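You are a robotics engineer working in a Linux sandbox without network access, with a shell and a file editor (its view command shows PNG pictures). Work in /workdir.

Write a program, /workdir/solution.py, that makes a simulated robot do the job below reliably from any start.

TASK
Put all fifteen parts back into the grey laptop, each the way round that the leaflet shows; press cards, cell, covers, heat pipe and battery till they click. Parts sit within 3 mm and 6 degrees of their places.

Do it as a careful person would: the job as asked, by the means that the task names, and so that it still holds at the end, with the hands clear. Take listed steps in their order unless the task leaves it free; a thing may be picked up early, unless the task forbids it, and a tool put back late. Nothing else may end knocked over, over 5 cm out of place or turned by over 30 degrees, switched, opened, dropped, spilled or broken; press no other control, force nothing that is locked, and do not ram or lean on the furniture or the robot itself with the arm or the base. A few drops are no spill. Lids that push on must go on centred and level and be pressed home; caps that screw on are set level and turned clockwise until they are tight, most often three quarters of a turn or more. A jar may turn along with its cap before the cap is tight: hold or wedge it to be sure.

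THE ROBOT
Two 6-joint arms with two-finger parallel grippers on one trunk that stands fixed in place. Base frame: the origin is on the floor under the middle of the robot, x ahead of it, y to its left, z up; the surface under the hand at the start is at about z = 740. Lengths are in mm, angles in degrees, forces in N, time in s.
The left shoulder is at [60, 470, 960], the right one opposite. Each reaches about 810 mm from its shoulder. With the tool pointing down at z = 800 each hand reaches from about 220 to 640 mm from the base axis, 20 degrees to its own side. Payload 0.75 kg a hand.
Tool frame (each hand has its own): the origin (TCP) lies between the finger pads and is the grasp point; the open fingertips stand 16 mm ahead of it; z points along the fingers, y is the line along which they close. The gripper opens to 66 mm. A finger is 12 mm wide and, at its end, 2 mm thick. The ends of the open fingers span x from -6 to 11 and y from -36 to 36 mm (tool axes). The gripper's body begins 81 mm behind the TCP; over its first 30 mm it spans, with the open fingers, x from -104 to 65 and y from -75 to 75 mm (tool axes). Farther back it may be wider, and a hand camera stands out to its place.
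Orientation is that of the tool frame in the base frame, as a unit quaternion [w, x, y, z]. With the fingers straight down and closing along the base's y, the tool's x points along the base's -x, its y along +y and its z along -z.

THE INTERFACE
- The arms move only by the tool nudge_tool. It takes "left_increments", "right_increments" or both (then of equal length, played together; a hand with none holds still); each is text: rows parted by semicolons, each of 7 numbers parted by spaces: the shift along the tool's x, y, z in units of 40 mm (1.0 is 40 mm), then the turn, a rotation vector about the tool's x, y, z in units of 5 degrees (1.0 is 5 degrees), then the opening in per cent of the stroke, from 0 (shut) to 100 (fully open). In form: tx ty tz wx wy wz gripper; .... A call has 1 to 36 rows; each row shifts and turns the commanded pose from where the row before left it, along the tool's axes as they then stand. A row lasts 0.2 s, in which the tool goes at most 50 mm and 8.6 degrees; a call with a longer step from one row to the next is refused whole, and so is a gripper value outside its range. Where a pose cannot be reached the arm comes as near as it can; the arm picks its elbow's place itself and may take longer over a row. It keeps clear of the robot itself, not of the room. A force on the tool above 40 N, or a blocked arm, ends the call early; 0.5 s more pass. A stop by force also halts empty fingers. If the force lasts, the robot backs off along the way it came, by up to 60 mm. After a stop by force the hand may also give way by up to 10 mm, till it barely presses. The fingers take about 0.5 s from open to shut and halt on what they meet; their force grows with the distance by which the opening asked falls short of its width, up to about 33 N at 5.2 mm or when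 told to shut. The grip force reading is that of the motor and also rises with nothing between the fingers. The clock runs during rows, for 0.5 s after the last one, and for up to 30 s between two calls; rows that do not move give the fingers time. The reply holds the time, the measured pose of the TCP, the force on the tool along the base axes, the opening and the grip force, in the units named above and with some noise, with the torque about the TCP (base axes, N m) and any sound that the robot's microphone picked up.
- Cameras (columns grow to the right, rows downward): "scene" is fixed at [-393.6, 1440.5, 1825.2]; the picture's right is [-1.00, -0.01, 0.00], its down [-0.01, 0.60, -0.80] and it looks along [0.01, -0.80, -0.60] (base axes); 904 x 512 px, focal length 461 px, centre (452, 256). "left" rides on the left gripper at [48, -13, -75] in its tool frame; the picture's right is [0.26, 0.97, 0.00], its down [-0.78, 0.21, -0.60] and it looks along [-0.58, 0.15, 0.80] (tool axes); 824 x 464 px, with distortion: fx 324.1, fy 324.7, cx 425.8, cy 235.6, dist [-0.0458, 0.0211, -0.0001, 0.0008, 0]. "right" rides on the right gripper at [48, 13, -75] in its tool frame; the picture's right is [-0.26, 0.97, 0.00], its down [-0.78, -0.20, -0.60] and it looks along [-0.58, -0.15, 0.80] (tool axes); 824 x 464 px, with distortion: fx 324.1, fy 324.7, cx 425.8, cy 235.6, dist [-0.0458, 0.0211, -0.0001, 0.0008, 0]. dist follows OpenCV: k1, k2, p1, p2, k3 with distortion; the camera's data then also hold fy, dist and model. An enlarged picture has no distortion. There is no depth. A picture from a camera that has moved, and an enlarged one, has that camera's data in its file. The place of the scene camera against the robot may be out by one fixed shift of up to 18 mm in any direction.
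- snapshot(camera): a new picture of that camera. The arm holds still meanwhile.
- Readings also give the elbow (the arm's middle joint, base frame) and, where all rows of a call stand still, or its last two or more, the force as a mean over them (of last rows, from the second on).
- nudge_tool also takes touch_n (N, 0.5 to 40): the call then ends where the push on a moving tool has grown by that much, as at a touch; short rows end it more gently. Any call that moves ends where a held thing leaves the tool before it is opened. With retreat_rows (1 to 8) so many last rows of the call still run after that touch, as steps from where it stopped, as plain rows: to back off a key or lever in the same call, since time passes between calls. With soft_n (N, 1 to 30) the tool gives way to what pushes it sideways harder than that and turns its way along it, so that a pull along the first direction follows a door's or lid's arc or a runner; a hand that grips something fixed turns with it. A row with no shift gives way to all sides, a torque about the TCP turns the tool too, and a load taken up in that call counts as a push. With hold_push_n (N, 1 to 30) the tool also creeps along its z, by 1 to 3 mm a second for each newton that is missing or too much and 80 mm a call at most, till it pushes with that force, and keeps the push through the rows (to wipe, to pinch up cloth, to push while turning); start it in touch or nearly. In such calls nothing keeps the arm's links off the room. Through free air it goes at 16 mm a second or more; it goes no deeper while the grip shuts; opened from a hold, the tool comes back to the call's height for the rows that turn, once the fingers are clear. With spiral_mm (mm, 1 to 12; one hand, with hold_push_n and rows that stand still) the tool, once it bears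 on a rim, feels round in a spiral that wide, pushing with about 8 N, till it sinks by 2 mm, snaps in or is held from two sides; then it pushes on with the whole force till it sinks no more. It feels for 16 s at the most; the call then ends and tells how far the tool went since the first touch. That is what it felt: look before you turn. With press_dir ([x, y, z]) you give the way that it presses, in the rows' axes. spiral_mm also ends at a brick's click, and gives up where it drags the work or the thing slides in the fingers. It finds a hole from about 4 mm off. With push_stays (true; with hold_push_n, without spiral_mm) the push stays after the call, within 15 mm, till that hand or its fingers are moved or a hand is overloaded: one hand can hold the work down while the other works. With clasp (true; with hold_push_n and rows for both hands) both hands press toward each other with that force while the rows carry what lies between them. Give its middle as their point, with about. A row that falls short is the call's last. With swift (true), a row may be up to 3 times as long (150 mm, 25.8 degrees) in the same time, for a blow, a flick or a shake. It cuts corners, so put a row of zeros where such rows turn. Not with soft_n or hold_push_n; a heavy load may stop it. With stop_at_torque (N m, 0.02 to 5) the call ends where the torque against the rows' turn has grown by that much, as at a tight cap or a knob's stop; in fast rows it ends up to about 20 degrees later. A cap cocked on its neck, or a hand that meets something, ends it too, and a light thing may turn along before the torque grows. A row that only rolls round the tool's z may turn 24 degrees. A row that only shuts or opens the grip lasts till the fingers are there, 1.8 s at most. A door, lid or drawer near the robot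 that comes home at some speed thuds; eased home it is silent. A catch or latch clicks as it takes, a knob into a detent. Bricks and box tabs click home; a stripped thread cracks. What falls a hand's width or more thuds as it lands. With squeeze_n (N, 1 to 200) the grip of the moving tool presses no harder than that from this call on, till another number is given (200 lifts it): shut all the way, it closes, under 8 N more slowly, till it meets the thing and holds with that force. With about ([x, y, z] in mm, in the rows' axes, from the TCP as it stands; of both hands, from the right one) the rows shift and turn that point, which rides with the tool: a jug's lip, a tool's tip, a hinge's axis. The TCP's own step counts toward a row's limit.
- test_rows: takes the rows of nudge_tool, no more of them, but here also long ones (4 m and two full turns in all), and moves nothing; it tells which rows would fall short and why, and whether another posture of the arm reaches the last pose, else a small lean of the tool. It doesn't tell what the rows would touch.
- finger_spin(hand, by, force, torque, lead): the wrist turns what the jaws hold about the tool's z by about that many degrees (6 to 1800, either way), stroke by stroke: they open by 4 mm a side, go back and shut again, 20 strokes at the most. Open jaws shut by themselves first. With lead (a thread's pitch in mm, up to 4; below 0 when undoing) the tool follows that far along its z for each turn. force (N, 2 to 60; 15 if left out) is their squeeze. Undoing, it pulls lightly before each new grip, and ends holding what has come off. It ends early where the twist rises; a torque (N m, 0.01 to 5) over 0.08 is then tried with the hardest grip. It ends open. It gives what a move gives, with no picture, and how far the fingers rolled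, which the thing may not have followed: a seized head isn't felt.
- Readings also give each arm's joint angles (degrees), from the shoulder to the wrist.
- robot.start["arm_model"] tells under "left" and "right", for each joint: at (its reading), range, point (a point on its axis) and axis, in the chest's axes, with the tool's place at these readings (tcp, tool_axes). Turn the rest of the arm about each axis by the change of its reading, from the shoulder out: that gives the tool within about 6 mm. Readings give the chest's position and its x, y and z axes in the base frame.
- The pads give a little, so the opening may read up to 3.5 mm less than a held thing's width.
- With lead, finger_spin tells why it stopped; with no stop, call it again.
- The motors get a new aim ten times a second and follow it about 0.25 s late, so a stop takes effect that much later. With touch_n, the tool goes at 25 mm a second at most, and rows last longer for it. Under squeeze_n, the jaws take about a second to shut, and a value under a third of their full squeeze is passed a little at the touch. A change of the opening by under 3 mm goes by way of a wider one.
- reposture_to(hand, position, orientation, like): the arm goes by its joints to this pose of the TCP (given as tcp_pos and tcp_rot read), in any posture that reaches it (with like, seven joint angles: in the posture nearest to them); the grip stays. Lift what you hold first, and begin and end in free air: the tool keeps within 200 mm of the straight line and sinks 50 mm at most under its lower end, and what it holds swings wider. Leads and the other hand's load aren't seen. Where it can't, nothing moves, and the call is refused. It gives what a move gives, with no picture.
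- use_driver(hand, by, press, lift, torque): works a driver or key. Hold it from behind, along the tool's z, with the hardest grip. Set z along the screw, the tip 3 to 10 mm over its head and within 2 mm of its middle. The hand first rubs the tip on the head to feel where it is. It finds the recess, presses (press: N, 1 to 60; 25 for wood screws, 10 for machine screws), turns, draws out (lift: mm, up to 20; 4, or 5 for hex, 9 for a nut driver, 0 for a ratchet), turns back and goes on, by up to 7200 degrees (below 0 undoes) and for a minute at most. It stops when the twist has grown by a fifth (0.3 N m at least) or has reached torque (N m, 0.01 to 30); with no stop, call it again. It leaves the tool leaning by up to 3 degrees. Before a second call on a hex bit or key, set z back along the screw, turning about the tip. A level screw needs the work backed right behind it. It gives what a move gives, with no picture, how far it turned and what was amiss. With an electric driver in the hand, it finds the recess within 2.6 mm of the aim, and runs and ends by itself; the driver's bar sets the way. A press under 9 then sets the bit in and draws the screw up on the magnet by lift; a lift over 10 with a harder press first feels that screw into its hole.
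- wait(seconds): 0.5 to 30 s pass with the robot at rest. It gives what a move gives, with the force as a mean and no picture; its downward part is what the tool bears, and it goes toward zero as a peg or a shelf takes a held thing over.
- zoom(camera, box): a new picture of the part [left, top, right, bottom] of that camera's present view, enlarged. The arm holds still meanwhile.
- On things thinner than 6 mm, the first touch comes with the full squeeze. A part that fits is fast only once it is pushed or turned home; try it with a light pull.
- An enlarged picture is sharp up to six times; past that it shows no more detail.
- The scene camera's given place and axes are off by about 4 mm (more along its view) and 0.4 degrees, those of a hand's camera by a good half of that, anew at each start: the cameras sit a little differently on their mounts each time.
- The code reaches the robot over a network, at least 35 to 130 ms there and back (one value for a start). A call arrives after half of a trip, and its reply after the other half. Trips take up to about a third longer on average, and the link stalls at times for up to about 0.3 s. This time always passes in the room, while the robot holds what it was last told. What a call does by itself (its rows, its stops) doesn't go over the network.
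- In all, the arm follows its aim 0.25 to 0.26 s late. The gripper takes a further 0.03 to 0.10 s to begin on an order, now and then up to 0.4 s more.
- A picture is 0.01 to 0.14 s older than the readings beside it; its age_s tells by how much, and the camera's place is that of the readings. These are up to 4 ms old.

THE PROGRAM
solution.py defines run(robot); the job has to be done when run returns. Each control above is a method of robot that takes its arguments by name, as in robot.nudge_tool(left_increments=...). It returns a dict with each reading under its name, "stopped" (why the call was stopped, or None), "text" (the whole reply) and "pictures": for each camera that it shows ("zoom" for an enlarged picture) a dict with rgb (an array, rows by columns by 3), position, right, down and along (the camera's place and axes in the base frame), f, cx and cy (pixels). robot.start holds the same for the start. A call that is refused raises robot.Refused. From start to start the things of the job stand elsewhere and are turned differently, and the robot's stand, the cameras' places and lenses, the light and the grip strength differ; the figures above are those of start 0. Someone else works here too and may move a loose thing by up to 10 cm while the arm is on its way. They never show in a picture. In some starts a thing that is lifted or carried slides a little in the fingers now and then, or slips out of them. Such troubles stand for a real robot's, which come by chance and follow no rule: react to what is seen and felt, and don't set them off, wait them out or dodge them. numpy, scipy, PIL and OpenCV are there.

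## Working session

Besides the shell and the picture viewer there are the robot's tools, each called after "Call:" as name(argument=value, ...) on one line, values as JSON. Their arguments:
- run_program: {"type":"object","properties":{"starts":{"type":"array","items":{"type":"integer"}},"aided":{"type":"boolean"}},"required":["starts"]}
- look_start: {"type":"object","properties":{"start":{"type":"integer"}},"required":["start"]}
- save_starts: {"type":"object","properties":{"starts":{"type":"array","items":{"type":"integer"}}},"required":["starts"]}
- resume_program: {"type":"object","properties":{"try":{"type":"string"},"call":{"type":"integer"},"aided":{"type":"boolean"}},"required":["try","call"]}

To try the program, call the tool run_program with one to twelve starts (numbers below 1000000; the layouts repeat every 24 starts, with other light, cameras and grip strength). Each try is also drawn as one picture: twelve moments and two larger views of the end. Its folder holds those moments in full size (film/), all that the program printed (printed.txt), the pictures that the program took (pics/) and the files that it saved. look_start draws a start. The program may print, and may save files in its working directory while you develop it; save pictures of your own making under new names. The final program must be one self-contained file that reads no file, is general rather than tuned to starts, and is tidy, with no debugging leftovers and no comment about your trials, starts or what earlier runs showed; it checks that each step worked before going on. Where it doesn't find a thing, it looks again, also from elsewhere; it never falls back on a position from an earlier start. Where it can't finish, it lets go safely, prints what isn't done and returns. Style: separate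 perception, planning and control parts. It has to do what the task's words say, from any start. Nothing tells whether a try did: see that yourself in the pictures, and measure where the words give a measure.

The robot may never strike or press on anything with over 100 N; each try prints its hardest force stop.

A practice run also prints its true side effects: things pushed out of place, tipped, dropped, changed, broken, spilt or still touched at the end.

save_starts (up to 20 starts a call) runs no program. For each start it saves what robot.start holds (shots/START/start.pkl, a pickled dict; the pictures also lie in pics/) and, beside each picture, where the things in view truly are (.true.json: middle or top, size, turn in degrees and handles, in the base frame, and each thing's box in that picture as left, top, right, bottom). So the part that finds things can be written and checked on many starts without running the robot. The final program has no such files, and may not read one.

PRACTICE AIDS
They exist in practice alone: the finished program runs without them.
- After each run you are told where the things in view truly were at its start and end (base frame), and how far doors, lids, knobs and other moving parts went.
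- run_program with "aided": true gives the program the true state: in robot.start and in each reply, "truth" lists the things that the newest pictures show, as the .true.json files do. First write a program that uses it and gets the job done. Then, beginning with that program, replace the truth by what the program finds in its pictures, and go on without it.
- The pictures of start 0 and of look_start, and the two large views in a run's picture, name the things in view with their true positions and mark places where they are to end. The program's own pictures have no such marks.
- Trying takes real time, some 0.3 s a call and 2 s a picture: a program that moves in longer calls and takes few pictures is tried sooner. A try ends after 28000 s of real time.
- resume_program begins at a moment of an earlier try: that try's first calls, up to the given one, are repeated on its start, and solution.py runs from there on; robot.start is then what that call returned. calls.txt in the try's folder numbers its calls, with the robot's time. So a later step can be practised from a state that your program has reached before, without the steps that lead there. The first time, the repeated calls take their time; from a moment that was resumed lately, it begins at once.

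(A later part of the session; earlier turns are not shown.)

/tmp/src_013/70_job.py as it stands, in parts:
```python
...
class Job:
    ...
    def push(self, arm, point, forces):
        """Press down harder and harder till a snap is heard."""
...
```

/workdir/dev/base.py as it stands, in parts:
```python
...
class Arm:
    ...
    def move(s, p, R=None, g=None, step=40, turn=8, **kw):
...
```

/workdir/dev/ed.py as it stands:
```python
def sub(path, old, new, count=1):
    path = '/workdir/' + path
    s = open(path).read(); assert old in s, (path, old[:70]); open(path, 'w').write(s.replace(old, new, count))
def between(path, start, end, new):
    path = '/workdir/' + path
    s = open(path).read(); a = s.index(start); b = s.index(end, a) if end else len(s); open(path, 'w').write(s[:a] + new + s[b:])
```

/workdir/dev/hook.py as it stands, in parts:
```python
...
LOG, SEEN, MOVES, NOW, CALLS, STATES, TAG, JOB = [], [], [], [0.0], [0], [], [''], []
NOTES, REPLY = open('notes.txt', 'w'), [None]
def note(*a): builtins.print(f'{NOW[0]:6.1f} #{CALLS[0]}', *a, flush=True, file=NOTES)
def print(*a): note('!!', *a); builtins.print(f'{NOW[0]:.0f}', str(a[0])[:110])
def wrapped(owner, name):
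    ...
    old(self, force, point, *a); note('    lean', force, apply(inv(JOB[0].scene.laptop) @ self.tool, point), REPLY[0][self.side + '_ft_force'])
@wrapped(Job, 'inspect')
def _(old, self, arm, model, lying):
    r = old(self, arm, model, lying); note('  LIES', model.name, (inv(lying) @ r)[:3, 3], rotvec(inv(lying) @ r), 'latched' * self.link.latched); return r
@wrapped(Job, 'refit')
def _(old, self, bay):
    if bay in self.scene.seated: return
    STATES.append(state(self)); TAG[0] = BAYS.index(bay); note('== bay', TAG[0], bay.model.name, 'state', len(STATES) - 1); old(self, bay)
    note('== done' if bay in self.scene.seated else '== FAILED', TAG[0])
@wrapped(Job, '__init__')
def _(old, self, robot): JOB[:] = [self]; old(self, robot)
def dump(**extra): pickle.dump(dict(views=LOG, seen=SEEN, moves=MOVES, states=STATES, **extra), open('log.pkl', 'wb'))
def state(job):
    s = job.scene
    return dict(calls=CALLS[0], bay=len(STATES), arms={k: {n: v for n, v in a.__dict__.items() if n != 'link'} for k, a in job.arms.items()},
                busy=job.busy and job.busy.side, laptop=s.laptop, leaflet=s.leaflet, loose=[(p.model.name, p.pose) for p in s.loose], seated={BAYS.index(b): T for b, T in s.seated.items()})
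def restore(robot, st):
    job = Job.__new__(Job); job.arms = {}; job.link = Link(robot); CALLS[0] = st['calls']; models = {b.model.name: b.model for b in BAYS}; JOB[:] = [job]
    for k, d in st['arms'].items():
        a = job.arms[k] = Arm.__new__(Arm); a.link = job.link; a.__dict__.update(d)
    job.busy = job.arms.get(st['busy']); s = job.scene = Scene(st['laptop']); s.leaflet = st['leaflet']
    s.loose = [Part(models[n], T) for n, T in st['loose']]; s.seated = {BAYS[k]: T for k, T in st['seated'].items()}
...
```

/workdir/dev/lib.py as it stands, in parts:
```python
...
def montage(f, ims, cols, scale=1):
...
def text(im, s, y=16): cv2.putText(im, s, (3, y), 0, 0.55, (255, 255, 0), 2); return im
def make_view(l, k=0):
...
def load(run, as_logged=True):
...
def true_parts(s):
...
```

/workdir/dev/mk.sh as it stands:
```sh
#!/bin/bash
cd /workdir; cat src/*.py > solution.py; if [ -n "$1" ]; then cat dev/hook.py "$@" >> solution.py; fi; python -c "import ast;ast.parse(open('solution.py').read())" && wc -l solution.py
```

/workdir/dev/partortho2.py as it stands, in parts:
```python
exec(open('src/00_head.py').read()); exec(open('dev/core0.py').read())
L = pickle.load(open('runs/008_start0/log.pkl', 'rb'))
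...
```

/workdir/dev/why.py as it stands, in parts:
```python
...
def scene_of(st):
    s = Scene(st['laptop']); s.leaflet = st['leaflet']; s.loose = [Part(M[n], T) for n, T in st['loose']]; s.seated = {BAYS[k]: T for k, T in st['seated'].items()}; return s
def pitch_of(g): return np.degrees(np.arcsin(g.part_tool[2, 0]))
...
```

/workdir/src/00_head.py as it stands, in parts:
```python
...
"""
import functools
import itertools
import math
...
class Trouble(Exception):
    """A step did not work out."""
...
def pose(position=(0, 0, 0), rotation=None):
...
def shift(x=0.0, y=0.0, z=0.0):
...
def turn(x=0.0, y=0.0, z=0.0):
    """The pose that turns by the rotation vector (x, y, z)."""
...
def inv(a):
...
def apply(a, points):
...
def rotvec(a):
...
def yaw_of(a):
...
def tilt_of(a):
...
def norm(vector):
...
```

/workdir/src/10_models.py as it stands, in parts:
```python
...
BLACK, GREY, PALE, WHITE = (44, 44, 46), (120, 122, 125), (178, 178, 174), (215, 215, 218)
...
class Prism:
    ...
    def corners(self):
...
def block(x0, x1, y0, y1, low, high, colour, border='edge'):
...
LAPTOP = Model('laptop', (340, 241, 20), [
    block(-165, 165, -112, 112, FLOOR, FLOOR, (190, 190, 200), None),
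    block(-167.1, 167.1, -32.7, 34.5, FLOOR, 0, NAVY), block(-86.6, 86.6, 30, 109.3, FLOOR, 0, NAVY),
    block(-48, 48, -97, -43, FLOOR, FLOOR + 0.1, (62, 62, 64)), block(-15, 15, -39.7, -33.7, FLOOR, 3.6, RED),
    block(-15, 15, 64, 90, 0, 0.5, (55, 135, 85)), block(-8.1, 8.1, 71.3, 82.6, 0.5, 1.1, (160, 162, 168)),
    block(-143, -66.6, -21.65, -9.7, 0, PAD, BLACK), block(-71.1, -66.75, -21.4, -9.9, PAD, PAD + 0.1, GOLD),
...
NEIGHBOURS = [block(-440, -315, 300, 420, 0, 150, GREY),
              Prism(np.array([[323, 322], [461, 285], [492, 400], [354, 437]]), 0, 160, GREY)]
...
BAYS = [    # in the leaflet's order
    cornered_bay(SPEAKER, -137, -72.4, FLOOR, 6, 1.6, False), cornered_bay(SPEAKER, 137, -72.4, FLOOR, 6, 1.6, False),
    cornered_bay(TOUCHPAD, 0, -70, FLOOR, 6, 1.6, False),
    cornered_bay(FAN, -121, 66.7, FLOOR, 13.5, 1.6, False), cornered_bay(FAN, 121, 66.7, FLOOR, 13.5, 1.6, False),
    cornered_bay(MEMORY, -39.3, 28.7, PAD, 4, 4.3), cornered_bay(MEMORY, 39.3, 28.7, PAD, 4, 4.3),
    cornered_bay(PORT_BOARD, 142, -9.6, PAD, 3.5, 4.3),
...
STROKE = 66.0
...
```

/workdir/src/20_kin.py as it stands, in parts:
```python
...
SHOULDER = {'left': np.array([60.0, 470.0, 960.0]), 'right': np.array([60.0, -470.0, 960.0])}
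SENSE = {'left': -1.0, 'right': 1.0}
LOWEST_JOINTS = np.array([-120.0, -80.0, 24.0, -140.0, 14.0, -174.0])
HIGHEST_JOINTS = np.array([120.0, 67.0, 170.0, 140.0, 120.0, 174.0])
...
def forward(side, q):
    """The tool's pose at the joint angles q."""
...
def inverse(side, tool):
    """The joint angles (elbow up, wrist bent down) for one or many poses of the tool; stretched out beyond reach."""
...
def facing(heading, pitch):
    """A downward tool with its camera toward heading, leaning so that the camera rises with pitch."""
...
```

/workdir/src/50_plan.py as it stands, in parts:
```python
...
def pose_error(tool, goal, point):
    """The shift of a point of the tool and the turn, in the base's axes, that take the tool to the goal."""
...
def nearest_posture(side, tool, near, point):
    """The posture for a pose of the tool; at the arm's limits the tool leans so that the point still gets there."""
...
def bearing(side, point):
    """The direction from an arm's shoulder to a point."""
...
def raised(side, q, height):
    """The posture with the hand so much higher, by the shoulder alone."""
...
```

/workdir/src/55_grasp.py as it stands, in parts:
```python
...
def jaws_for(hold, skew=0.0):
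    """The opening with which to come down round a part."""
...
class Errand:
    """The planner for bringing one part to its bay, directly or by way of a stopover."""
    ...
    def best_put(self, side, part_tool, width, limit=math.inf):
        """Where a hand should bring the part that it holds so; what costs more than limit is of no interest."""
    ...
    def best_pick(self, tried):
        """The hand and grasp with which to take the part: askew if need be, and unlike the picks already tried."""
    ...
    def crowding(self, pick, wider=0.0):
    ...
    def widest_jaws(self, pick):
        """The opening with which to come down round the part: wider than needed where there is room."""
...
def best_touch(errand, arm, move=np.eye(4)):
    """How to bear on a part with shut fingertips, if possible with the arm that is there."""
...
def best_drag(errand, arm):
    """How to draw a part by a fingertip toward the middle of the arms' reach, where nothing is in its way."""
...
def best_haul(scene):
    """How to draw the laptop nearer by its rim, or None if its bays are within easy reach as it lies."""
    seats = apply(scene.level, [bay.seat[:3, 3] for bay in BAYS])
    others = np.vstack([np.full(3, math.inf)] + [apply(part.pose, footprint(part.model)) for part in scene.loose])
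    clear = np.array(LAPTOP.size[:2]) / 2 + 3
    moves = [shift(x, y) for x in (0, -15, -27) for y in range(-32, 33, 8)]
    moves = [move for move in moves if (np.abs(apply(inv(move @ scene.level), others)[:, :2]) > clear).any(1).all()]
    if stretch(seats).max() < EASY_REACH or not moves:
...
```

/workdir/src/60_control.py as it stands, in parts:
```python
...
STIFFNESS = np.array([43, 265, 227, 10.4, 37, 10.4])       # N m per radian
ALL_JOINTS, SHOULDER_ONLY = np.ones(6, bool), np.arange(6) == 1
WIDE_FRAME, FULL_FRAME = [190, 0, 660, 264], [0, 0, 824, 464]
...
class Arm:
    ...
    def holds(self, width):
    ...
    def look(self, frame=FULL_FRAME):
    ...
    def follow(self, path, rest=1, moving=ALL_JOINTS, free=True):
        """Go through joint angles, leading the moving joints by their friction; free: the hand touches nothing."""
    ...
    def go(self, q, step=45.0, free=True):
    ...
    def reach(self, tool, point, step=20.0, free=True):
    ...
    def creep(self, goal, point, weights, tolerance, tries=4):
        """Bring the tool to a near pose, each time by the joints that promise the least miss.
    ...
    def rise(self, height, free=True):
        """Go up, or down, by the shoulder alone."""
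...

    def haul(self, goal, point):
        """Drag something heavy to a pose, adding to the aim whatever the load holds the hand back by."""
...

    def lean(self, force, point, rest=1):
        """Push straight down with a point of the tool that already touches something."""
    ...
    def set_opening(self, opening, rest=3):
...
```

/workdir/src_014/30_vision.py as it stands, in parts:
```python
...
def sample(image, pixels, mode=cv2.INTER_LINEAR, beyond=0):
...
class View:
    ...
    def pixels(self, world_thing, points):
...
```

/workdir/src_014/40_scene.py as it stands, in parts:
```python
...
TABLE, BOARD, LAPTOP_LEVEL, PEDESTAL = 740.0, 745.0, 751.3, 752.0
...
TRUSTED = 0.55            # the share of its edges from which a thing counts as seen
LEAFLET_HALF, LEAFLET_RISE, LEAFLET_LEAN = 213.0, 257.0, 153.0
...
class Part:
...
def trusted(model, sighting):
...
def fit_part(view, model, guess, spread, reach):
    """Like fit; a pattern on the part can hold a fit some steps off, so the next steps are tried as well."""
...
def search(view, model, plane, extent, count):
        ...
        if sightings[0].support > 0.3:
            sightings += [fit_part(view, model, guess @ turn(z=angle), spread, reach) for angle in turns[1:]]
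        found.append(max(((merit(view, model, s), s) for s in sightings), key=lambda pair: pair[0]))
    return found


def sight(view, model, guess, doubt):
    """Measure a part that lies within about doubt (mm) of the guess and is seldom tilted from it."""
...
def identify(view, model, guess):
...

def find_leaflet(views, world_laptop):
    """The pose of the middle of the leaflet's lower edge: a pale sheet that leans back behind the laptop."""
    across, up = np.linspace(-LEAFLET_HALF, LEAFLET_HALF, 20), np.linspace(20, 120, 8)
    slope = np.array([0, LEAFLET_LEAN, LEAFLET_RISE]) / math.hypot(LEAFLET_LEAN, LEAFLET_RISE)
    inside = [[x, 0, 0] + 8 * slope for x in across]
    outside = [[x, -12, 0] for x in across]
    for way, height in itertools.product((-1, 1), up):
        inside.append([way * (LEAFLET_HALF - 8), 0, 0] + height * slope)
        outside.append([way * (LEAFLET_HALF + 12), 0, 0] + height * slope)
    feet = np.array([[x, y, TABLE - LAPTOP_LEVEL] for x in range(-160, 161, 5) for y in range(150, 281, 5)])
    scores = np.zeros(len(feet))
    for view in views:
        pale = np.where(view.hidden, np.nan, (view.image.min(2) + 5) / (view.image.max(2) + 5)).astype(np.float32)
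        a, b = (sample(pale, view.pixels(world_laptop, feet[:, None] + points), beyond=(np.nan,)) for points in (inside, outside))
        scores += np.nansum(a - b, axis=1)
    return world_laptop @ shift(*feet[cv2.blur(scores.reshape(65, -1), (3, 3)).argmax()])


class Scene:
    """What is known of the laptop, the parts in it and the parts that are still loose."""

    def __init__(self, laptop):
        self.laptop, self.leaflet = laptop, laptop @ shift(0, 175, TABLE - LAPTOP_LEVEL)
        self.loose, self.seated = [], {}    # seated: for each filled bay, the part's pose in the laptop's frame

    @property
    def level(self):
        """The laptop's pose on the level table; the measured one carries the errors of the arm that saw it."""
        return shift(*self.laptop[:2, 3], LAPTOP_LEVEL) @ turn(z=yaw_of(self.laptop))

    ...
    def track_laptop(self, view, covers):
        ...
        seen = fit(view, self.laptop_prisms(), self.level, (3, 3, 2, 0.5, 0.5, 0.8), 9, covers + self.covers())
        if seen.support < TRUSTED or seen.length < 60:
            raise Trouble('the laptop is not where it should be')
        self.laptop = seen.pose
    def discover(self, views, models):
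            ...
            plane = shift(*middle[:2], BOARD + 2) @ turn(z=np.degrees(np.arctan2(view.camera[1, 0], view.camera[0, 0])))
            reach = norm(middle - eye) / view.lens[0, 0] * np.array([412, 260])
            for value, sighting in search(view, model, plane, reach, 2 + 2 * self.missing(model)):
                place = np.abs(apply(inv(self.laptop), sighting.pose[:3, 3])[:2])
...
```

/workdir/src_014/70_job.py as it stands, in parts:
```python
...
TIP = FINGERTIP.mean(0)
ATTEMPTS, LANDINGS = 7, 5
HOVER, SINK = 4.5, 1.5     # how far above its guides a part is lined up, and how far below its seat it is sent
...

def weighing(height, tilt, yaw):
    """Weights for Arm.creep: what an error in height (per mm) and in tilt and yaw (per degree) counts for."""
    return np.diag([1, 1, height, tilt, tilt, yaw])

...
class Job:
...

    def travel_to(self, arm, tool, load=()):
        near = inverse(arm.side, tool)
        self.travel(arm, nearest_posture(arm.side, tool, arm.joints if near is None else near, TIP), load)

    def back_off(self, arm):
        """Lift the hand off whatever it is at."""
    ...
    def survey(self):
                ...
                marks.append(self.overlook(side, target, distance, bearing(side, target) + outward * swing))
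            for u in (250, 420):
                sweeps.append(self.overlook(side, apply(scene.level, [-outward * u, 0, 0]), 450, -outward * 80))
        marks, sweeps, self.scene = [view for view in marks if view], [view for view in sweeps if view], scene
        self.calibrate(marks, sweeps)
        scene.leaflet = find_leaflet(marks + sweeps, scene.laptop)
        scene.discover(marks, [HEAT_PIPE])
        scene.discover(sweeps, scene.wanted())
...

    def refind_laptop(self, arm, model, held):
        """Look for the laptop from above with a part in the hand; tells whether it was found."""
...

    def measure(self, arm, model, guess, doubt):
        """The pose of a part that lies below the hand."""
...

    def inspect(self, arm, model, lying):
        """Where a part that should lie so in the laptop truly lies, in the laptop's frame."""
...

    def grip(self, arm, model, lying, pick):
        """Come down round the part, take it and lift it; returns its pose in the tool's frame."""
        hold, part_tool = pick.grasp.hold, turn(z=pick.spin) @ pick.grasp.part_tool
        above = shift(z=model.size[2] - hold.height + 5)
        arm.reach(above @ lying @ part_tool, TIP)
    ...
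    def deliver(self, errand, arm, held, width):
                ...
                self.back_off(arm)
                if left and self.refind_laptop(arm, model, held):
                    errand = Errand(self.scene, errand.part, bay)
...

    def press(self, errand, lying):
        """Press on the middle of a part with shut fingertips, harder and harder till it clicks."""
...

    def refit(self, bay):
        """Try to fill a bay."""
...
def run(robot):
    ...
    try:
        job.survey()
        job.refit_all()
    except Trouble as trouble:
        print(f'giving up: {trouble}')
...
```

```bash
cd /workdir; export OMP_NUM_THREADS=1; cat > /tmp/e.py <<'EOF'
exec(open('/workdir/dev/ed.py').read())
between('src/40_scene.py', 'def find_leaflet', 'class Scene', '''def find_leaflet(views, world_laptop):
    """The pose of the middle of the leaflet's lower edge: a pale sheet that leans back behind the laptop."""
    across, up = np.linspace(-LEAFLET_HALF, LEAFLET_HALF, 20), np.linspace(20, 120, 8)
    slope = np.array([0, LEAFLET_LEAN, LEAFLET_RISE]) / math.hypot(LEAFLET_LEAN, LEAFLET_RISE)
    inside = [[x, 0, 0] + 8 * slope for x in across]
    outside = [[x, -12, 0] for x in across]
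    for way, height in itertools.product((-1, 1), up):
        inside.append([way * (LEAFLET_HALF - 8), 0, 0] + height * slope)
        outside.append([way * (LEAFLET_HALF + 12), 0, 0] + height * slope)
    feet = np.array([[x, y, TABLE - LAPTOP_LEVEL] for x in range(-160, 161, 5) for y in range(150, 281, 5)])
    scores = np.zeros(len(feet))
    for view in views:
        least, most = view.image.min(2), view.image.max(2)
        pale = np.where(view.hidden, np.nan, least / (most + 5) * np.minimum(least / 110, 1)).astype(np.float32)
        a, b = (sample(pale, view.pixels(world_laptop, feet[:, None] + points), beyond=(np.nan,))
                for points in (inside, outside))
        scores += np.nansum(a - b, axis=1)
    return world_laptop @ shift(*feet[cv2.blur(scores.reshape(65, -1), (3, 3)).argmax()])


def surroundings_of(world_laptop, world_leaflet):
    """The corners of the blocks to keep clear of behind the laptop: its neighbours, and the leaflet in steps."""
    steps = [block(-LEAFLET_HALF - 6, LEAFLET_HALF + 6, share * LEAFLET_LEAN - 6, 200,
                   0, (share + 0.03) * LEAFLET_RISE, WHITE) for share in np.arange(0, 1, 0.03)]
    return ([apply(world_laptop, prism.corners()) for prism in NEIGHBOURS]
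            + [apply(world_leaflet, step.corners()) for step in steps])


''')
sub('src/40_scene.py', '''        self.laptop, self.leaflet = laptop, laptop @ shift(0, 175, TABLE - LAPTOP_LEVEL)
''', '''        self.laptop = laptop
        self.surroundings = surroundings_of(self.level, self.level @ shift(0, 175, TABLE - LAPTOP_LEVEL))
''')
EOF
python /tmp/e.py
cat > /tmp/lf.py <<'EOF'
exec(open('/workdir/dev/data.py').read())
# IK check
rng=np.random.default_rng(0); worst=0
for side in SHOULDER:
    Q=rng.uniform(LOWEST_JOINTS,HIGHEST_JOINTS,(500,6)); Q[:,1]=rng.uniform(0,60,500); Q[:,2]=rng.uniform(25,110,500)
    T=np.array([forward(side,q) for q in Q]); R=inverse(side,T); worst=max(worst,np.abs(R-Q).max(), np.abs(inverse(side,T[3])-Q[3]).max())
print('ik',worst)
for run in sorted(glob.glob('runs/014*'))+sorted(glob.glob('runs/013*')):
    if not os.path.exists(run+'/log.pkl'): continue
    L=pickle.load(open(run+'/log.pkl','rb')); st=L['states'][0]; V=[]
    for k,l in enumerate(L['views'][:13]):
        a=st['arms'][l['side']]; V.append(make_view(dict(l,offsets=a['offsets'],mount=a['mount']),k))
    print(run,(inv(st['laptop'])@st['leaflet'])[:2,3].round(),(inv(st['laptop'])@find_leaflet(V,st['laptop']))[:2,3].round())
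EOF
python /tmp/lf.py; cat dev/data.py
```

```text
ik 2.7000623958883807e-13
runs/014_start13 [ 25. 220.] [ 25. 220.]
runs/014_start14 [ 45. 175.] [ 45. 175.]
runs/014_start18 [-35. 185.] [-35. 185.]
runs/014_start2 [-85. 215.] [-80. 220.]
runs/014_start22 [150. 200.] [-10. 220.]
runs/014_start23 [-25. 225.] [-25. 225.]
runs/014_start3 [ 20. 230.] [ 20. 230.]
runs/014_start4 [-90. 230.] [-90. 230.]
runs/014_start5 [-15. 180.] [-15. 180.]
runs/014_start6 [ 40. 205.] [ 40. 210.]
runs/014_start8 [ 85. 190.] [ 85. 190.]
runs/013_start0 [ 25. 175.] [ 25. 175.]
runs/013_start1 [ 65. 165.] [ 65. 170.]
runs/013_start11 [ 70. 230.] [ 70. 230.]
runs/013_start20 [ 40. 180.] [ 40. 180.]
exec(open('/workdir/dev/lib.py').read())
M = {b.model.name: b.model for b in BAYS}; M['laptop'] = LAPTOP
def samples(runs):
    "one entry per (view, thing): best logged sighting"
    out = []
    for run in runs:
        views, arms, L = load(run, True); best = {}
        for k, n, T, g, s in L['seen']:
            if (k, n) not in best or s > best[k, n]['support']: best[k, n] = dict(run=run, k=k, name=n, pose=T, guess=g, support=s, by=L['views'][k]['by'], log=L['views'][k])
        out += best.values()
    return out
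def rectified(view, T, half, z, px):
    xs, ys = np.arange(-half[0], half[0], 1 / px) + 0.5 / px, -(np.arange(-half[1], half[1], 1 / px) + 0.5 / px)
    P = np.dstack([*np.meshgrid(xs, ys), np.full((len(ys), len(xs)), z)])
    return sample(view.image, view.pixels(T, P), cv2.INTER_CUBIC)
def gridded(im, half, px, prisms=(), step=10):
    im = np.clip(im, 0, 255).astype('u1').copy()
    for x in range(-int(half[0] // step) * step, int(half[0]) + 1, step):
        for y in range(-int(half[1] // step) * step, int(half[1]) + 1, step): cv2.circle(im, (int((x + half[0]) * px), int((half[1] - y) * px)), 1 + (x == 0 and y == 0), (255, 255, 0), -1)
    for p in prisms: cv2.polylines(im, [(np.c_[(p.outline[:, 0] + half[0]) * px, (half[1] - p.outline[:, 1]) * px] * 16 - 8).astype(np.int32)], True, (255, 0, 255), 1, cv2.LINE_AA, 4)
    return im
```

```bash
cd /workdir; export OMP_NUM_THREADS=1; cat > /tmp/nb2.py <<'EOF'
exec(open('/workdir/dev/data.py').read())
ims=[]
for run in sys.argv[1:]:
    L=pickle.load(open(f'runs/{run}/log.pkl','rb')); st=L['states'][0]; V=[]
    for k,l in enumerate(L['views'][:13]):
        a=st['arms'][l['side']]; V.append(make_view(dict(l,offsets=a['offsets'],mount=a['mount']),k))
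    F=find_leaflet(V,st['laptop'])
    for k in (0,1,7):
        v=V[k]; im=v.image.astype('u1').copy()
        px=v.pixels(F,np.array([[-LEAFLET_HALF,0,0],[LEAFLET_HALF,0,0],[LEAFLET_HALF,LEAFLET_LEAN/2,LEAFLET_RISE/2],[-LEAFLET_HALF,LEAFLET_LEAN/2,LEAFLET_RISE/2]]))
        cv2.polylines(im,[px.astype(np.int32)],True,(255,0,255),2)
        ims.append(text(im,run))
montage('/tmp/a.png',ims,3,0.6)
EOF
python /tmp/nb2.py 014_start13 014_start22 014_start2
```

```text
(no output)
```

View /tmp/a.png

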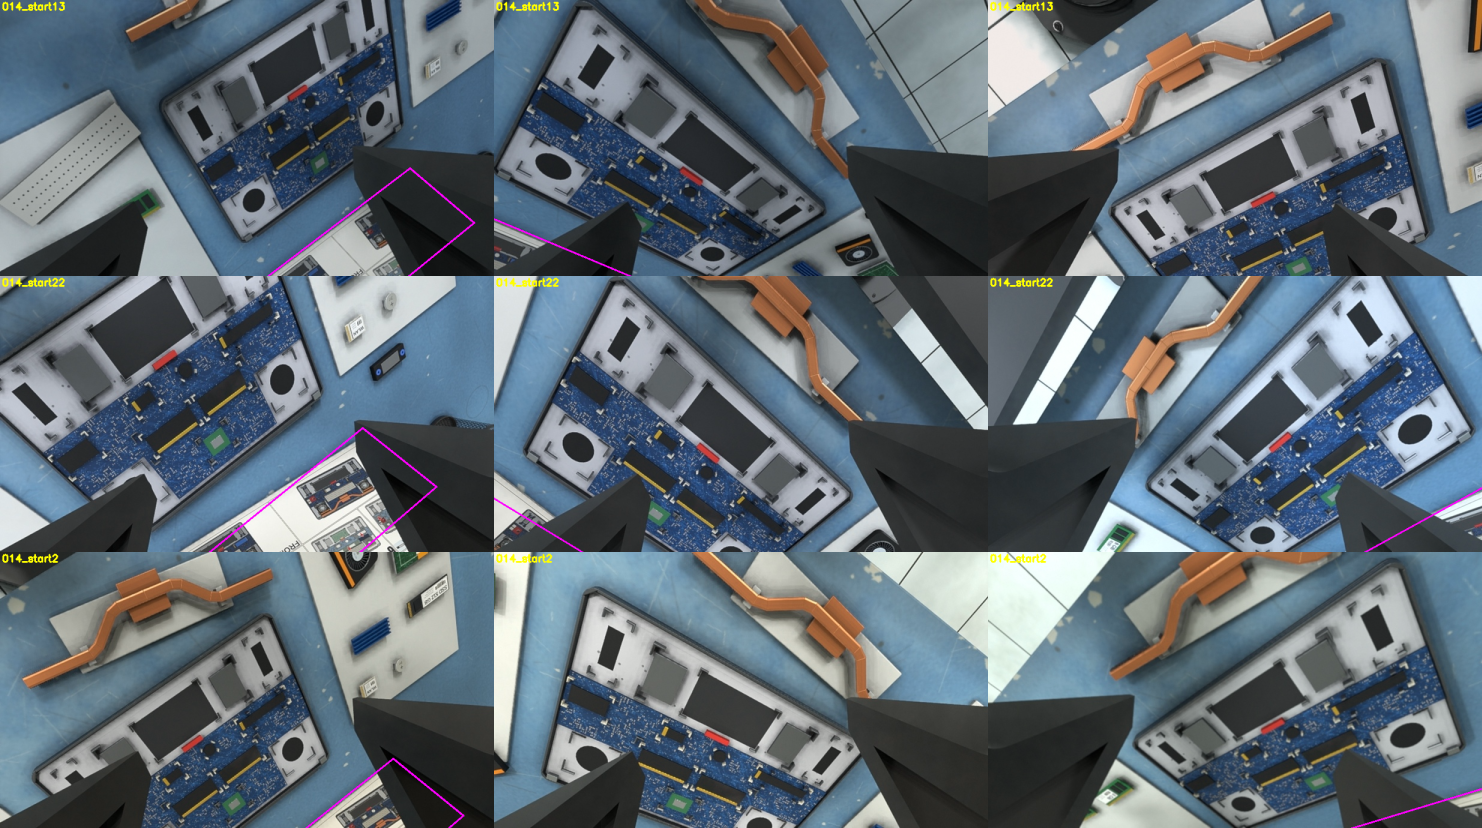

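```bash
cd /workdir; export OMP_NUM_THREADS=1; cat > /tmp/e.py <<'EOF'
exec(open('/workdir/dev/ed.py').read())
S='src/40_scene.py'
sub(S, '''            sightings += [fit_part(view, model, guess @ turn(z=angle), spread, reach) for angle in turns[1:]]
''', '''            sightings += [fit_part(view, model, guess @ turn(z=angle), spread, reach) for angle in turns[1:]]
            sightings += [fit_part(view, model, rough.pose, (4, 4, 4, 5, 5, 2), 5)
                          for rough in sightings if model.period and 0.45 < rough.support < 0.85]
''')
sub(S, '''        if seen.support < TRUSTED or seen.length < 60:
''', '''        unmoved = norm(seen.pose[:3, 3] - self.laptop[:3, 3]) < 3
        if seen.support < (0.75 * TRUSTED if unmoved else TRUSTED) or seen.length < 60:
''')
sub(S, '''            reach = norm(middle - eye) / view.lens[0, 0] * np.array([412, 260])
''', '''            reach = np.minimum(norm(middle - eye) / view.lens[0, 0] * np.array([412, 260]), 450)
''')
sub('src/00_head.py', 'import functools\n', 'import contextlib\nimport functools\n')
G='src/55_grasp.py'
sub(G, '''    moves = [shift(x, y) for x in (0, -15, -27) for y in range(-32, 33, 8)]
''', '''    moves = [shift(x, y) for x in (0, -15, -25) for y in range(-28, 29, 7)]
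''')
J='src/70_job.py'
sub(J, '''ATTEMPTS, LANDINGS = 7, 5''', '''ATTEMPTS, LANDINGS = 9, 5''')
between(J, 'SPOTS = ', '\n\ndef weighing', '''SPOTS = [(u, v) for u in range(-490, 491, 140) for v in (-150, 20, 190)]    # of a close search, from the laptop
''')
between(J, '    def travel_to', '    def back_off', '''    def travel_to(self, arm, tool, load=()):
        self.travel(arm, nearest_posture(arm.side, tool, inverse(arm.side, tool), TIP), load)

''')
between(J, '''            for u in (250, 420):''', '''        marks, sweeps, self.scene =''', '''            for u, v, heading in ((220, 170, 180), (250, 0, 80), (420, 0, 80)):
                sweeps.append(self.overlook(side, apply(scene.level, [-outward * u, v, 0]), 450, -outward * heading))
''')
sub(J, '''        scene.leaflet = find_leaflet(marks + sweeps, scene.laptop)
''', '''        scene.surroundings = surroundings_of(scene.level, find_leaflet(marks + sweeps, scene.laptop))
''')
between(J, '    def refind_laptop', '    def measure', '''    def refind_laptop(self, arm, held=()):
        """Look for the laptop from above; held: what is in the hand, as (model, pose). Tells whether it was found."""
        scene, load = self.scene, [apply(tool_part, corners_of(model)) for model, tool_part in held]
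        for u in (0, -90, 90):
            target = apply(scene.level, [u, -20, 0])
            if view := self.overlook(arm.side, target, 380, bearing(arm.side, target) - SENSE[arm.side] * 90, load):
                covers = scene.covers() + [(model, view.tool @ tool_part) for model, tool_part in held]
                seen = find_laptop(view, scene.level, scene.laptop_prisms(), (130, 130), 30, covers)
                if seen.support > TRUSTED:
                    scene.laptop = seen.pose
                    return True
        return False

''')
between(J, '    def inspect', '    def grip', '''    def inspect(self, arm, part):
        """Measure a part that lies in the laptop; returns its pose in the laptop's frame."""
        scene, view = self.scene, arm.look()
        found = trusted(part.model, sight(view, part.model, scene.laptop @ inv(scene.level) @ part.pose, 2.5))
        scene.track_laptop(view, [(part.model, found)])
        part.pose = scene.settled(found)
        return inv(scene.laptop) @ found

    # ---- handling a part

    def approach(self, errand, side, part_tool, opening):
        """Bring the open hand over the part and see how it lies; None if it has moved so as to call for a new plan."""
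        scene, arm, part = self.scene, self.use(side), errand.part
        arm.opening = opening
        self.travel_to(arm, shift(z=40) @ errand.start @ part_tool)
        view = arm.look()
        lying = identify(view, part.model, part.pose)
        if lying is None:
            raise Trouble(f'the {part.model.name} is no longer where it was')
        if scene.in_laptop(lying[:3, 3]):
            with contextlib.suppress(Trouble):
                scene.track_laptop(view, [(part.model, lying)])
        aside, _, turned, _ = deviation(part.model, part.pose, lying)
        part.pose = scene.settled(lying)
        return lying if aside < 14 and turned < 10 else None

''')
sub(J, '''        hold, part_tool = pick.grasp.hold, turn(z=pick.spin) @ pick.grasp.part_tool
''', '''        hold, part_tool = pick.grasp.hold, pick.part_tool
''')
sub(J, 'self.refind_laptop(arm, model, held)', 'self.refind_laptop(arm, [(model, held)])')
between(J, '    def press', '    def refit(self', '''    def touch_down(self, arm, tool):
        """Set the shut fingertips on something, with the tool at this pose."""
        arm.opening = 0
        self.travel_to(arm, shift(z=25) @ tool)
        over = raised(arm.side, nearest_posture(arm.side, tool, arm.joints, TIP), 6)
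        arm.go(over, 10)
        arm.creep(forward(arm.side, over), TIP, weighing(0.5, 0.1, 0.1), 1.5)
        arm.rise(tool[2, 3] - arm.tool[2, 3] - 2, free=False)

    def press(self, errand, lying):
        """Press on a part in its bay, harder and harder till it clicks."""
        touch = best_touch(errand, self.busy)
        if touch.cost == math.inf:
            return
        arm = self.use(touch.side)
        try:
            self.touch_down(arm, self.scene.laptop @ lying @ touch.part_tool)
            for force in PRESSES:
                if not self.link.latched:
                    arm.lean(force, TIP)
            arm.lean(0, TIP, 0)
        except Trouble as trouble:
            print(f'pressing the {errand.model.name}: {trouble}')
        self.back_off(arm)
        arm.set_opening(STROKE)

    def drag(self, errand):
        """Draw a part that cannot be gripped where it lies a little way with the fingertips."""
        touch = best_drag(errand, self.busy) if errand.finishes else None
        if touch is None:
            raise Trouble(f'the {errand.model.name} or its bay is out of reach')
        lying = self.approach(errand, touch.side, touch.part_tool, STROKE)
        if lying is not None:
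            arm, tool = self.busy, lying @ touch.part_tool
            self.touch_down(arm, tool)
            arm.stroke(tool, touch.move[:3, 3], TIP)
            errand.part.pose = touch.move @ errand.part.pose
            self.back_off(arm)

    def draw_laptop_nearer(self):
        """Pinch the laptop's rim and draw it a little toward the robot if its far bays are hard to reach."""
        scene, haul, rim = self.scene, best_haul(self.scene), LAPTOP.holds[0]
        if haul is None:
            return
        arm = self.use(haul.side)
        arm.opening = jaws_for(rim) + 6
        try:
            for height in (40, 14):
                self.travel_to(arm, shift(z=height) @ scene.laptop @ haul.part_tool)
                scene.track_laptop(arm.look(), [])
            tool = scene.laptop @ haul.part_tool
            arm.creep(shift(z=14) @ tool, TIP, weighing(0.25, 0.4, 0.3), 1.5)
            arm.reach(tool, TIP, 5)
            arm.creep(tool, TIP, weighing(1, 0.3, 0.3), 2.0, 2)
            arm.set_opening(0, 4)
            if arm.holds(rim.width):
                arm.haul(haul.move @ arm.tool, TIP)
        except Trouble as trouble:
            print(f'drawing the laptop nearer: {trouble}')
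        self.free_hand(arm)
        self.refind_laptop(arm)

    # ---- one bay after another

    def seat(self, part, bay):
        """See how a part that was set down lies; in its bay it is pressed if need be and counted as seated."""
        scene = self.scene
        for presses_left in (2, 1, 0):
            lying = self.inspect(self.busy, part)
            aside, high, turned, tilt = deviation(part.model, bay.seat, lying)
            if self.link.latched or not (presses_left and bay.clicks and aside < 3 and turned < 6):
                break
            self.press(Errand(scene, part, bay), lying)
        if (self.link.latched if bay.clicks else high < 2.2 and tilt < 3) and aside < 2.4 and turned < 4.5:
            scene.loose.remove(part)
            scene.seated[bay] = shift(*lying[:2, 3], bay.seat[2, 3]) @ turn(z=yaw_of(lying))

    def fetch(self, part, bay, tried):
        """Move a part one stage toward its bay, and seat it if it gets there."""
        scene, errand = self.scene, Errand(self.scene, part, bay)
        pick = errand.best_pick(tried)
        if pick.side is None:
            return self.drag(errand)
        lying = self.approach(errand, pick.side, pick.part_tool, errand.widest_jaws(pick))
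        if lying is None or Errand(scene, part, bay).crowding(pick) > errand.crowding(pick) + 5:
            return
        tried.append(pick)
        held = self.grip(self.busy, part.model, lying, pick)
        scene.loose.remove(part)
        put = self.deliver(errand, self.busy, held, pick.grasp.hold.width)
        part.pose = scene.level @ put.lying
        scene.loose.append(part)
        self.seat(part, bay)

''')
sub(J, '''        job.survey()
''', '''        job.survey()
        job.draw_laptop_nearer()
''')
sub('src/60_control.py', '''    def haul(self''', '''    def stroke(self, tool, move, point):
        """Draw a point of the tool, which touches something at this pose, over it with a light push."""
        path = [shift(*share * move) @ shift(z=-STROKING_DEPTH) @ tool for share in np.linspace(0, 1, 9)]
        self.follow([nearest_posture(self.side, sunk, self.joints, point) for sunk in path], free=False)

    def haul(self''')
sub('src/60_control.py', '''ALL_JOINTS, ''', '''STROKING_DEPTH = 12.0                                      # how far the soft arm aims below what it strokes
ALL_JOINTS, ''')
H='dev/hook.py'
sub(H, 'leaflet=s.leaflet', 'surroundings=s.surroundings')
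sub(H, "s.leaflet = st['leaflet']", "s.surroundings = st['surroundings']")
between(H, "@wrapped(Job, 'inspect')", "@wrapped(Job, 'refit')", '''@wrapped(Job, 'inspect')
def _(old, self, arm, part):
    lying = inv(self.scene.level) @ part.pose; r = old(self, arm, part); note('  LIES', part.model.name, (inv(lying) @ r)[:3, 3], rotvec(inv(lying) @ r), 'latched' * self.link.latched); return r
@wrapped(G, 'find_leaflet')
def _(old, views, laptop):
    r = old(views, laptop); note('leaflet', (inv(laptop) @ r)[:2, 3]); return r
@wrapped(Arm, 'stroke')
def _(old, self, tool, move, point):
    b = self.tool; old(self, tool, move, point); note('  STROKE', self.side, move, 'went', pose_error(b, self.tool, point), REPLY[0][self.side + '_ft_force'])
@wrapped(Arm, 'haul')
def _(old, self, goal, point):
    b, c = self.tool, CALLS[0]
    try: old(self, goal, point)
    finally: note('  HAUL', self.side, CALLS[0] - c, pose_error(b, goal, point), 'went', pose_error(b, self.tool, point), 'gap', self.gap)
@wrapped(Job, 'refind_laptop')
def _(old, self, *a):
    b = self.scene.laptop; r = old(self, *a); note('  refound laptop', r, self.scene.laptop[:3, 3] - b[:3, 3], f'{yaw_of(inv(b) @ self.scene.laptop):.1f}'); return r
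@wrapped(Job, 'draw_laptop_nearer')
def _(old, self): STATES.append(state(self)); note('== haul state', len(STATES) - 1); old(self)
''')
sub('dev/why.py', "s.leaflet = st['leaflet']; ", "s.surroundings = st['surroundings'] if 'surroundings' in st else surroundings_of(s.level, st['leaflet']); ")
EOF
python /tmp/e.py
cat > dev/pl.py <<'EOF'
"pl.py layouts...: the planner alone, from the true places"
exec(open('/workdir/dev/lib.py').read())
from multiprocessing import Pool
cv2.setNumThreads(1)
laps=pickle.load(open('/workdir/dev/laps.pkl','rb'))
LEAF={0:(30,178),16:(81,229),4:(-90,232),18:(-35,185),2:(-85,215),13:(25,220),14:(45,175),22:(-10,220),23:(-25,225),3:(20,230),5:(-15,180),6:(40,205),8:(85,190),1:(65,168),11:(70,230),20:(40,180)}
def pitch_of(T): return np.degrees(np.arcsin(T[2,0]))
class A: side='left'; tool=shift(400,300,900)@facing(180,0)
def scene_for(s):
    L=shift(round((laps[s][0,3]-497)/50)*50+497,round((laps[s][1,3]-30)/50)*50+30,LAPTOP_LEVEL)@turn(z=-90)
    sc=Scene(L); sc.surroundings=surroundings_of(L,L@shift(*LEAF.get(s,(0,200)),-11)); sc.loose=[Part(m,T) for m,T,t in true_parts(s)]; return sc
def plan(sc, p, b):
    L=sc.level; w=(b.model.name.split()[-1][:4] if 'heat' in b.model.name else b.model.name[:4])+' '
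    for leg in range(6):
        E=Errand(sc,p,b); k=E.best_pick([])
        if k.side is None:
            t=best_drag(E,A) if E.finishes else None
            if t is None: return w.upper()+'XX'+('' if E.finishes else 'bay')+str(p.pose[:2,3].astype(int))
            w+=f'DRAG{t.side[0]}{p.pose[:2,3].astype(int)}'; p.pose=t.move@p.pose; continue
        put=E.best_put(k.side,k.grasp.part_tool,k.grasp.hold.width)
        w+=f'{k.side[0]}{pitch_of(k.grasp.part_tool):.0f}'+(f'w{k.grasp.hold.width}' if k.grasp.hold is not p.model.holds[0] else '')+(f's{k.spin}' if k.spin and p.model.period else '')+(f'/T{tilt_of(put.standing):.0f}' if tilt_of(put.standing)>1 else '')+(f'({k.cost:.0f})' if k.cost>8 else '')
        p.pose=L@put.lying
        if put.final:
            t=best_touch(Errand(sc,p,b),A) if b.clicks else None
            return w+(f' P{t.cost:.0f}' if t and t.cost>10 else '')
        w+='>%.0f,%.0f,%.0f>'%(*put.lying[:2,3],yaw_of(put.lying))
    return w.upper()+'LOOP'
def work(s):
    sc=scene_for(s); line=[]; t0=time.time(); h=best_haul(sc); head=f'{s} {sc.level[:2,3].astype(int)}'
    if h and not os.environ.get('NOHAUL'): head+=f' haul {h.side[0]} {h.move[:2,3]} at {apply(h.part_tool,TIP).round()} pitch {pitch_of(h.part_tool):.0f} cost {h.cost:.1f}'; sc.laptop=h.move@sc.laptop
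    for b in BAYS:
        ps=[p for p in sc.loose if p.model is b.model]
        if not ps: line.append(b.model.name[:4]+' ?'); continue
        side=np.sign(-b.seat[0,3]); p=max(ps,key=lambda p:side*p.pose[1,3])
        line.append(plan(sc,p,b)); sc.loose.remove(p); sc.seated[b]=b.seat
    return head+'\n   '+' | '.join(w for w in line if len(w)>8)+' %.0fs'%(time.time()-t0)
if __name__=='__main__':
    with Pool(2) as pool:
        for r in pool.imap(work,map(int,sys.argv[1:])): print(r,flush=True)
EOF
time python dev/pl.py $(seq 0 23)
```

```text
0 [447  30]
   spea r32w62 | fan l21w54/T10 | fan r14w54 11s
1 [497 -20]
   fan l35w54 | wire l35/T5 | pipe r38w10/T5 15s
2 [547 -70]
   fan l27/T20(11) | fan r27w54 | memo r38/T5 | wire l21w30(10)>-80,-70,0>r27w30 | cloc l21(12)>-70,-85,15>r27 | pipe r27w10/T15(10) | batt l35/T5 19s
3 [497 -20]
   spea r32w62 | fan l32w54s-12 | fan r14/T15(10) | wire l35/T5 | pipe r38w10/T5 13s
4 [597  30]
   spea l35s-24 | fan l35w54 | fan r27/T30(17) | MEMO DRAGR[ 577 -279]DRAGR[ 539 -292]DRAGR[ 501 -306]DRAGR[ 494 -345]DRAGR[ 501 -385]DRAGR[ 508 -424]LOOP | memo r32/T30(19) P15 | port r38w44(12)>80,-70,0>r35 | wire l32s12/T25(19) | shie r32/T30(19) | PIPE XXbay[400  33] 23s
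5 [547 -20]
   spea l38s12 | fan l32w54 | fan r21w54 | memo r32/T20(14) | port r21s-12 | wire l21w30(11)>-70,-85,-60>r21 | cloc l35/T5 | shie r27/T5 | pipe r27w10/T25(15) P11 16s
6 [447  80]
   memo r14(9)>70,-70,0>l14 10s
7 [447 130]
   memo r35/T5 10s
8 [497 -20]
   fan l27w54 | fan r21w54 | wire l35/T5 | pipe r38w10/T5 12s
9 [497 -20]
   spea l27s-12 | fan l27w54 | fan r14w54 | wire l35/T5 | pipe r38w10/T5 17s
10 [497  30]
   spea l35w62 | fan l14w54 | fan r14/T5 | memo r14(9)>70,-70,0>l27 | pipe l32w10/T5 20s
11 [447  30]
   fan r14w54 | pipe r38w10 18s
12 [497  80]
   fan l27w54s-12 | fan r32/T5 | memo r21(9)>70,-70,0>l14 | memo r38/T5 | port r21s-12 | shie r27>0,-70,0>l21 18s
13 [547 130]
   spea l21s12 | fan l14w54 | fan DRAGr[ 662 -313]r32/T35(21) | memo r35(12)>80,-70,0>l14 | memo r35(13)>80,-70,0>l32 | port r38s-24 | pipe l32w10/T5 25s
14 [547 -20]
   fan l32/T10 | fan r27w54 | memo r32/T20(14) | cloc l35/T5 | shie r27/T5 | pipe r27w10/T25(15) P11 20s
15 [497  80]
   spea l21s-12 | fan l14w54 | fan r32w54 | memo r21(9)>70,-70,0>l14 | memo r38/T5 | shie r27>0,-70,0>l21 16s
16 [447  30]
   spea r35s-12 | fan l27w54/T15(12) | pipe r38w10 16s
17 [497 -70]
   fan l35w54 | wire l21(9)>-80,-70,0>r27w30 | pipe r27w10 23s
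18 [447  80]
   fan DRAGr[ 713 -190]r-27w54s12/T35(26) | memo r14(9)>70,-70,0>l14 18s
19 [497  30]
   spea l32s24 | fan r21w54 | memo r14(9)>70,-70,0>l27 | pipe l32w10/T5 16s
20 [447  30]
   fan r14w54 12s
21 [497  80]
   fan DRAGr[ 691 -272]r7w54s12/T35(29) | memo r21(9)>70,-70,0>l14 | memo r38/T5 | shie r27>0,-70,0>l21 13s
22 [447 -20]
   batt DRAGl[230 296]l27 11s
23 [547  30]
   spea l38w62(9) | fan l21w54 | fan DRAGr[ 753 -311]r35w54s-12 | memo r21(12)>70,-70,0>l38 | memo r38/T10(9) | wire l35/T5 | shie r38/T10(10) | pipe l35w10/T20(14) 12s/workdir/src/00_head.py:48: RuntimeWarning: invalid value encountered in matmul
  return np.asarray(points, float) @ a[:3, :3].T + a[:3, 3]
/workdir/src/00_head.py:48: RuntimeWarning: invalid value encountered in matmul
  return np.asarray(points, float) @ a[:3, :3].T + a[:3, 3]

real	3m18.810s
user	6m11.131s
sys	0m6.158s
```

```bash
cd /workdir; export OMP_NUM_THREADS=1; python - <<'EOF'
exec(open('/workdir/dev/ed.py').read())
sub('src/55_grasp.py', "np.vstack([np.full(3, math.inf)] + [", "np.vstack([np.empty((0, 3))] + [")
EOF
time python dev/pl.py 2 4 5 13 14 23 12 10
```

```text
2 [547 -70] haul r [-25.   0.] at [  77. -116.    4.] pitch 14 cost 3.1
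   fan l38w54 | fan r27w54 | wire l21w30(9)>-80,-70,0>r27w30 | cloc l35/T10 | pipe r35w10/T5 14s
4 [597  30] haul l [-25.  28.] at [-113. -116.    4.] pitch 14 cost 0.5
   spea l35s-24 | fan l27w54 | fan r27/T25(15) | memo r32(14)>70,-70,0>l32/T5 | memo r27/T30(19) | port r38w44(12)>80,-70,0>r27 | wire l32s12/T10(10) | shie r27(14)>0,-70,180>l32/T5 | pipe l27w10/T25(15) 17s
5 [547 -20] haul r [-25. -28.] at [ 113. -116.    4.] pitch 14 cost 0.5
   spea l38s12 | fan l32w54 | fan r21w54 | memo r35/T5 | port r21s-12 | wire l21w30(10)>-80,-70,0>r27w30 | cloc l32/T5 | pipe r32w10/T10 21s
13 [547 130] haul l [-25.  28.] at [-113. -116.    4.] pitch 14 cost 0.5
   spea l21s12 | fan DRAGr[ 662 -313]r38/T30(21) | memo r35(12)>80,-70,0>l14 | memo r35(12)>80,-70,0>l14 | port r38s-24 17s
14 [547 -20] haul r [-25. -28.] at [ 113. -116.    4.] pitch 14 cost 0.5
   fan l38/T5 | fan r21w54 | memo r35/T5 | cloc l32/T5 | pipe r32w10/T10(8) 16s
23 [547  30] haul l [-25.  28.] at [-113. -116.    4.] pitch 14 cost 0.5
   spea l38w62(9) | fan l14w54 | fan DRAGr[ 753 -311]r35w54s-12 | memo r21(10)>70,-70,0>l27 | memo r32/T10(8) | wire l27w30 | shie r27(8)>0,-70,180>l27 | pipe l27w10/T10 22s
12 [497  80]
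   fan l27w54s-12 | fan r32/T5 | memo r21(9)>70,-70,0>l14 | memo r38/T5 | port r21s-12 | shie r27>0,-70,0>l21 18s
10 [497  30]
   spea l35w62 | fan l14w54 | fan r14/T5 | memo r14(9)>70,-70,0>l27 | pipe l32w10/T5 19s
real	1m17.477s
user	2m20.284s
sys	0m3.071s
```

```bash
cd /workdir; dev/mk.sh; python dev/lint.py | head -30; dev/mk.sh /dev/null
```

```text
1800 solution.py
unused local low strip
unused local high strip
unused local colour strip
unused local out strip
unused local x corner_guides
unused local y corner_guides
unused local half_x corner_guides
unused local half_y corner_guides
unused local length corner_guides
unused local top corner_guides
unused local gap finger_pieces
unused local offsets misses
unused local laptop misses
unused local guess identify
unused local world_laptop surroundings_of
unused local world_leaflet surroundings_of
unused local self wanted
unused local point jacobian
unused local tool jacobian
unused local points stretch
unused local side spaced
unused local without __init__
unused local seats __init__
unused local self finishes
unused local spins stopovers
unused local lyings stopovers
unused local others best_haul
unused local clear best_haul
unused local tool stroke
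unused local move stroke
1929 solution.py
```

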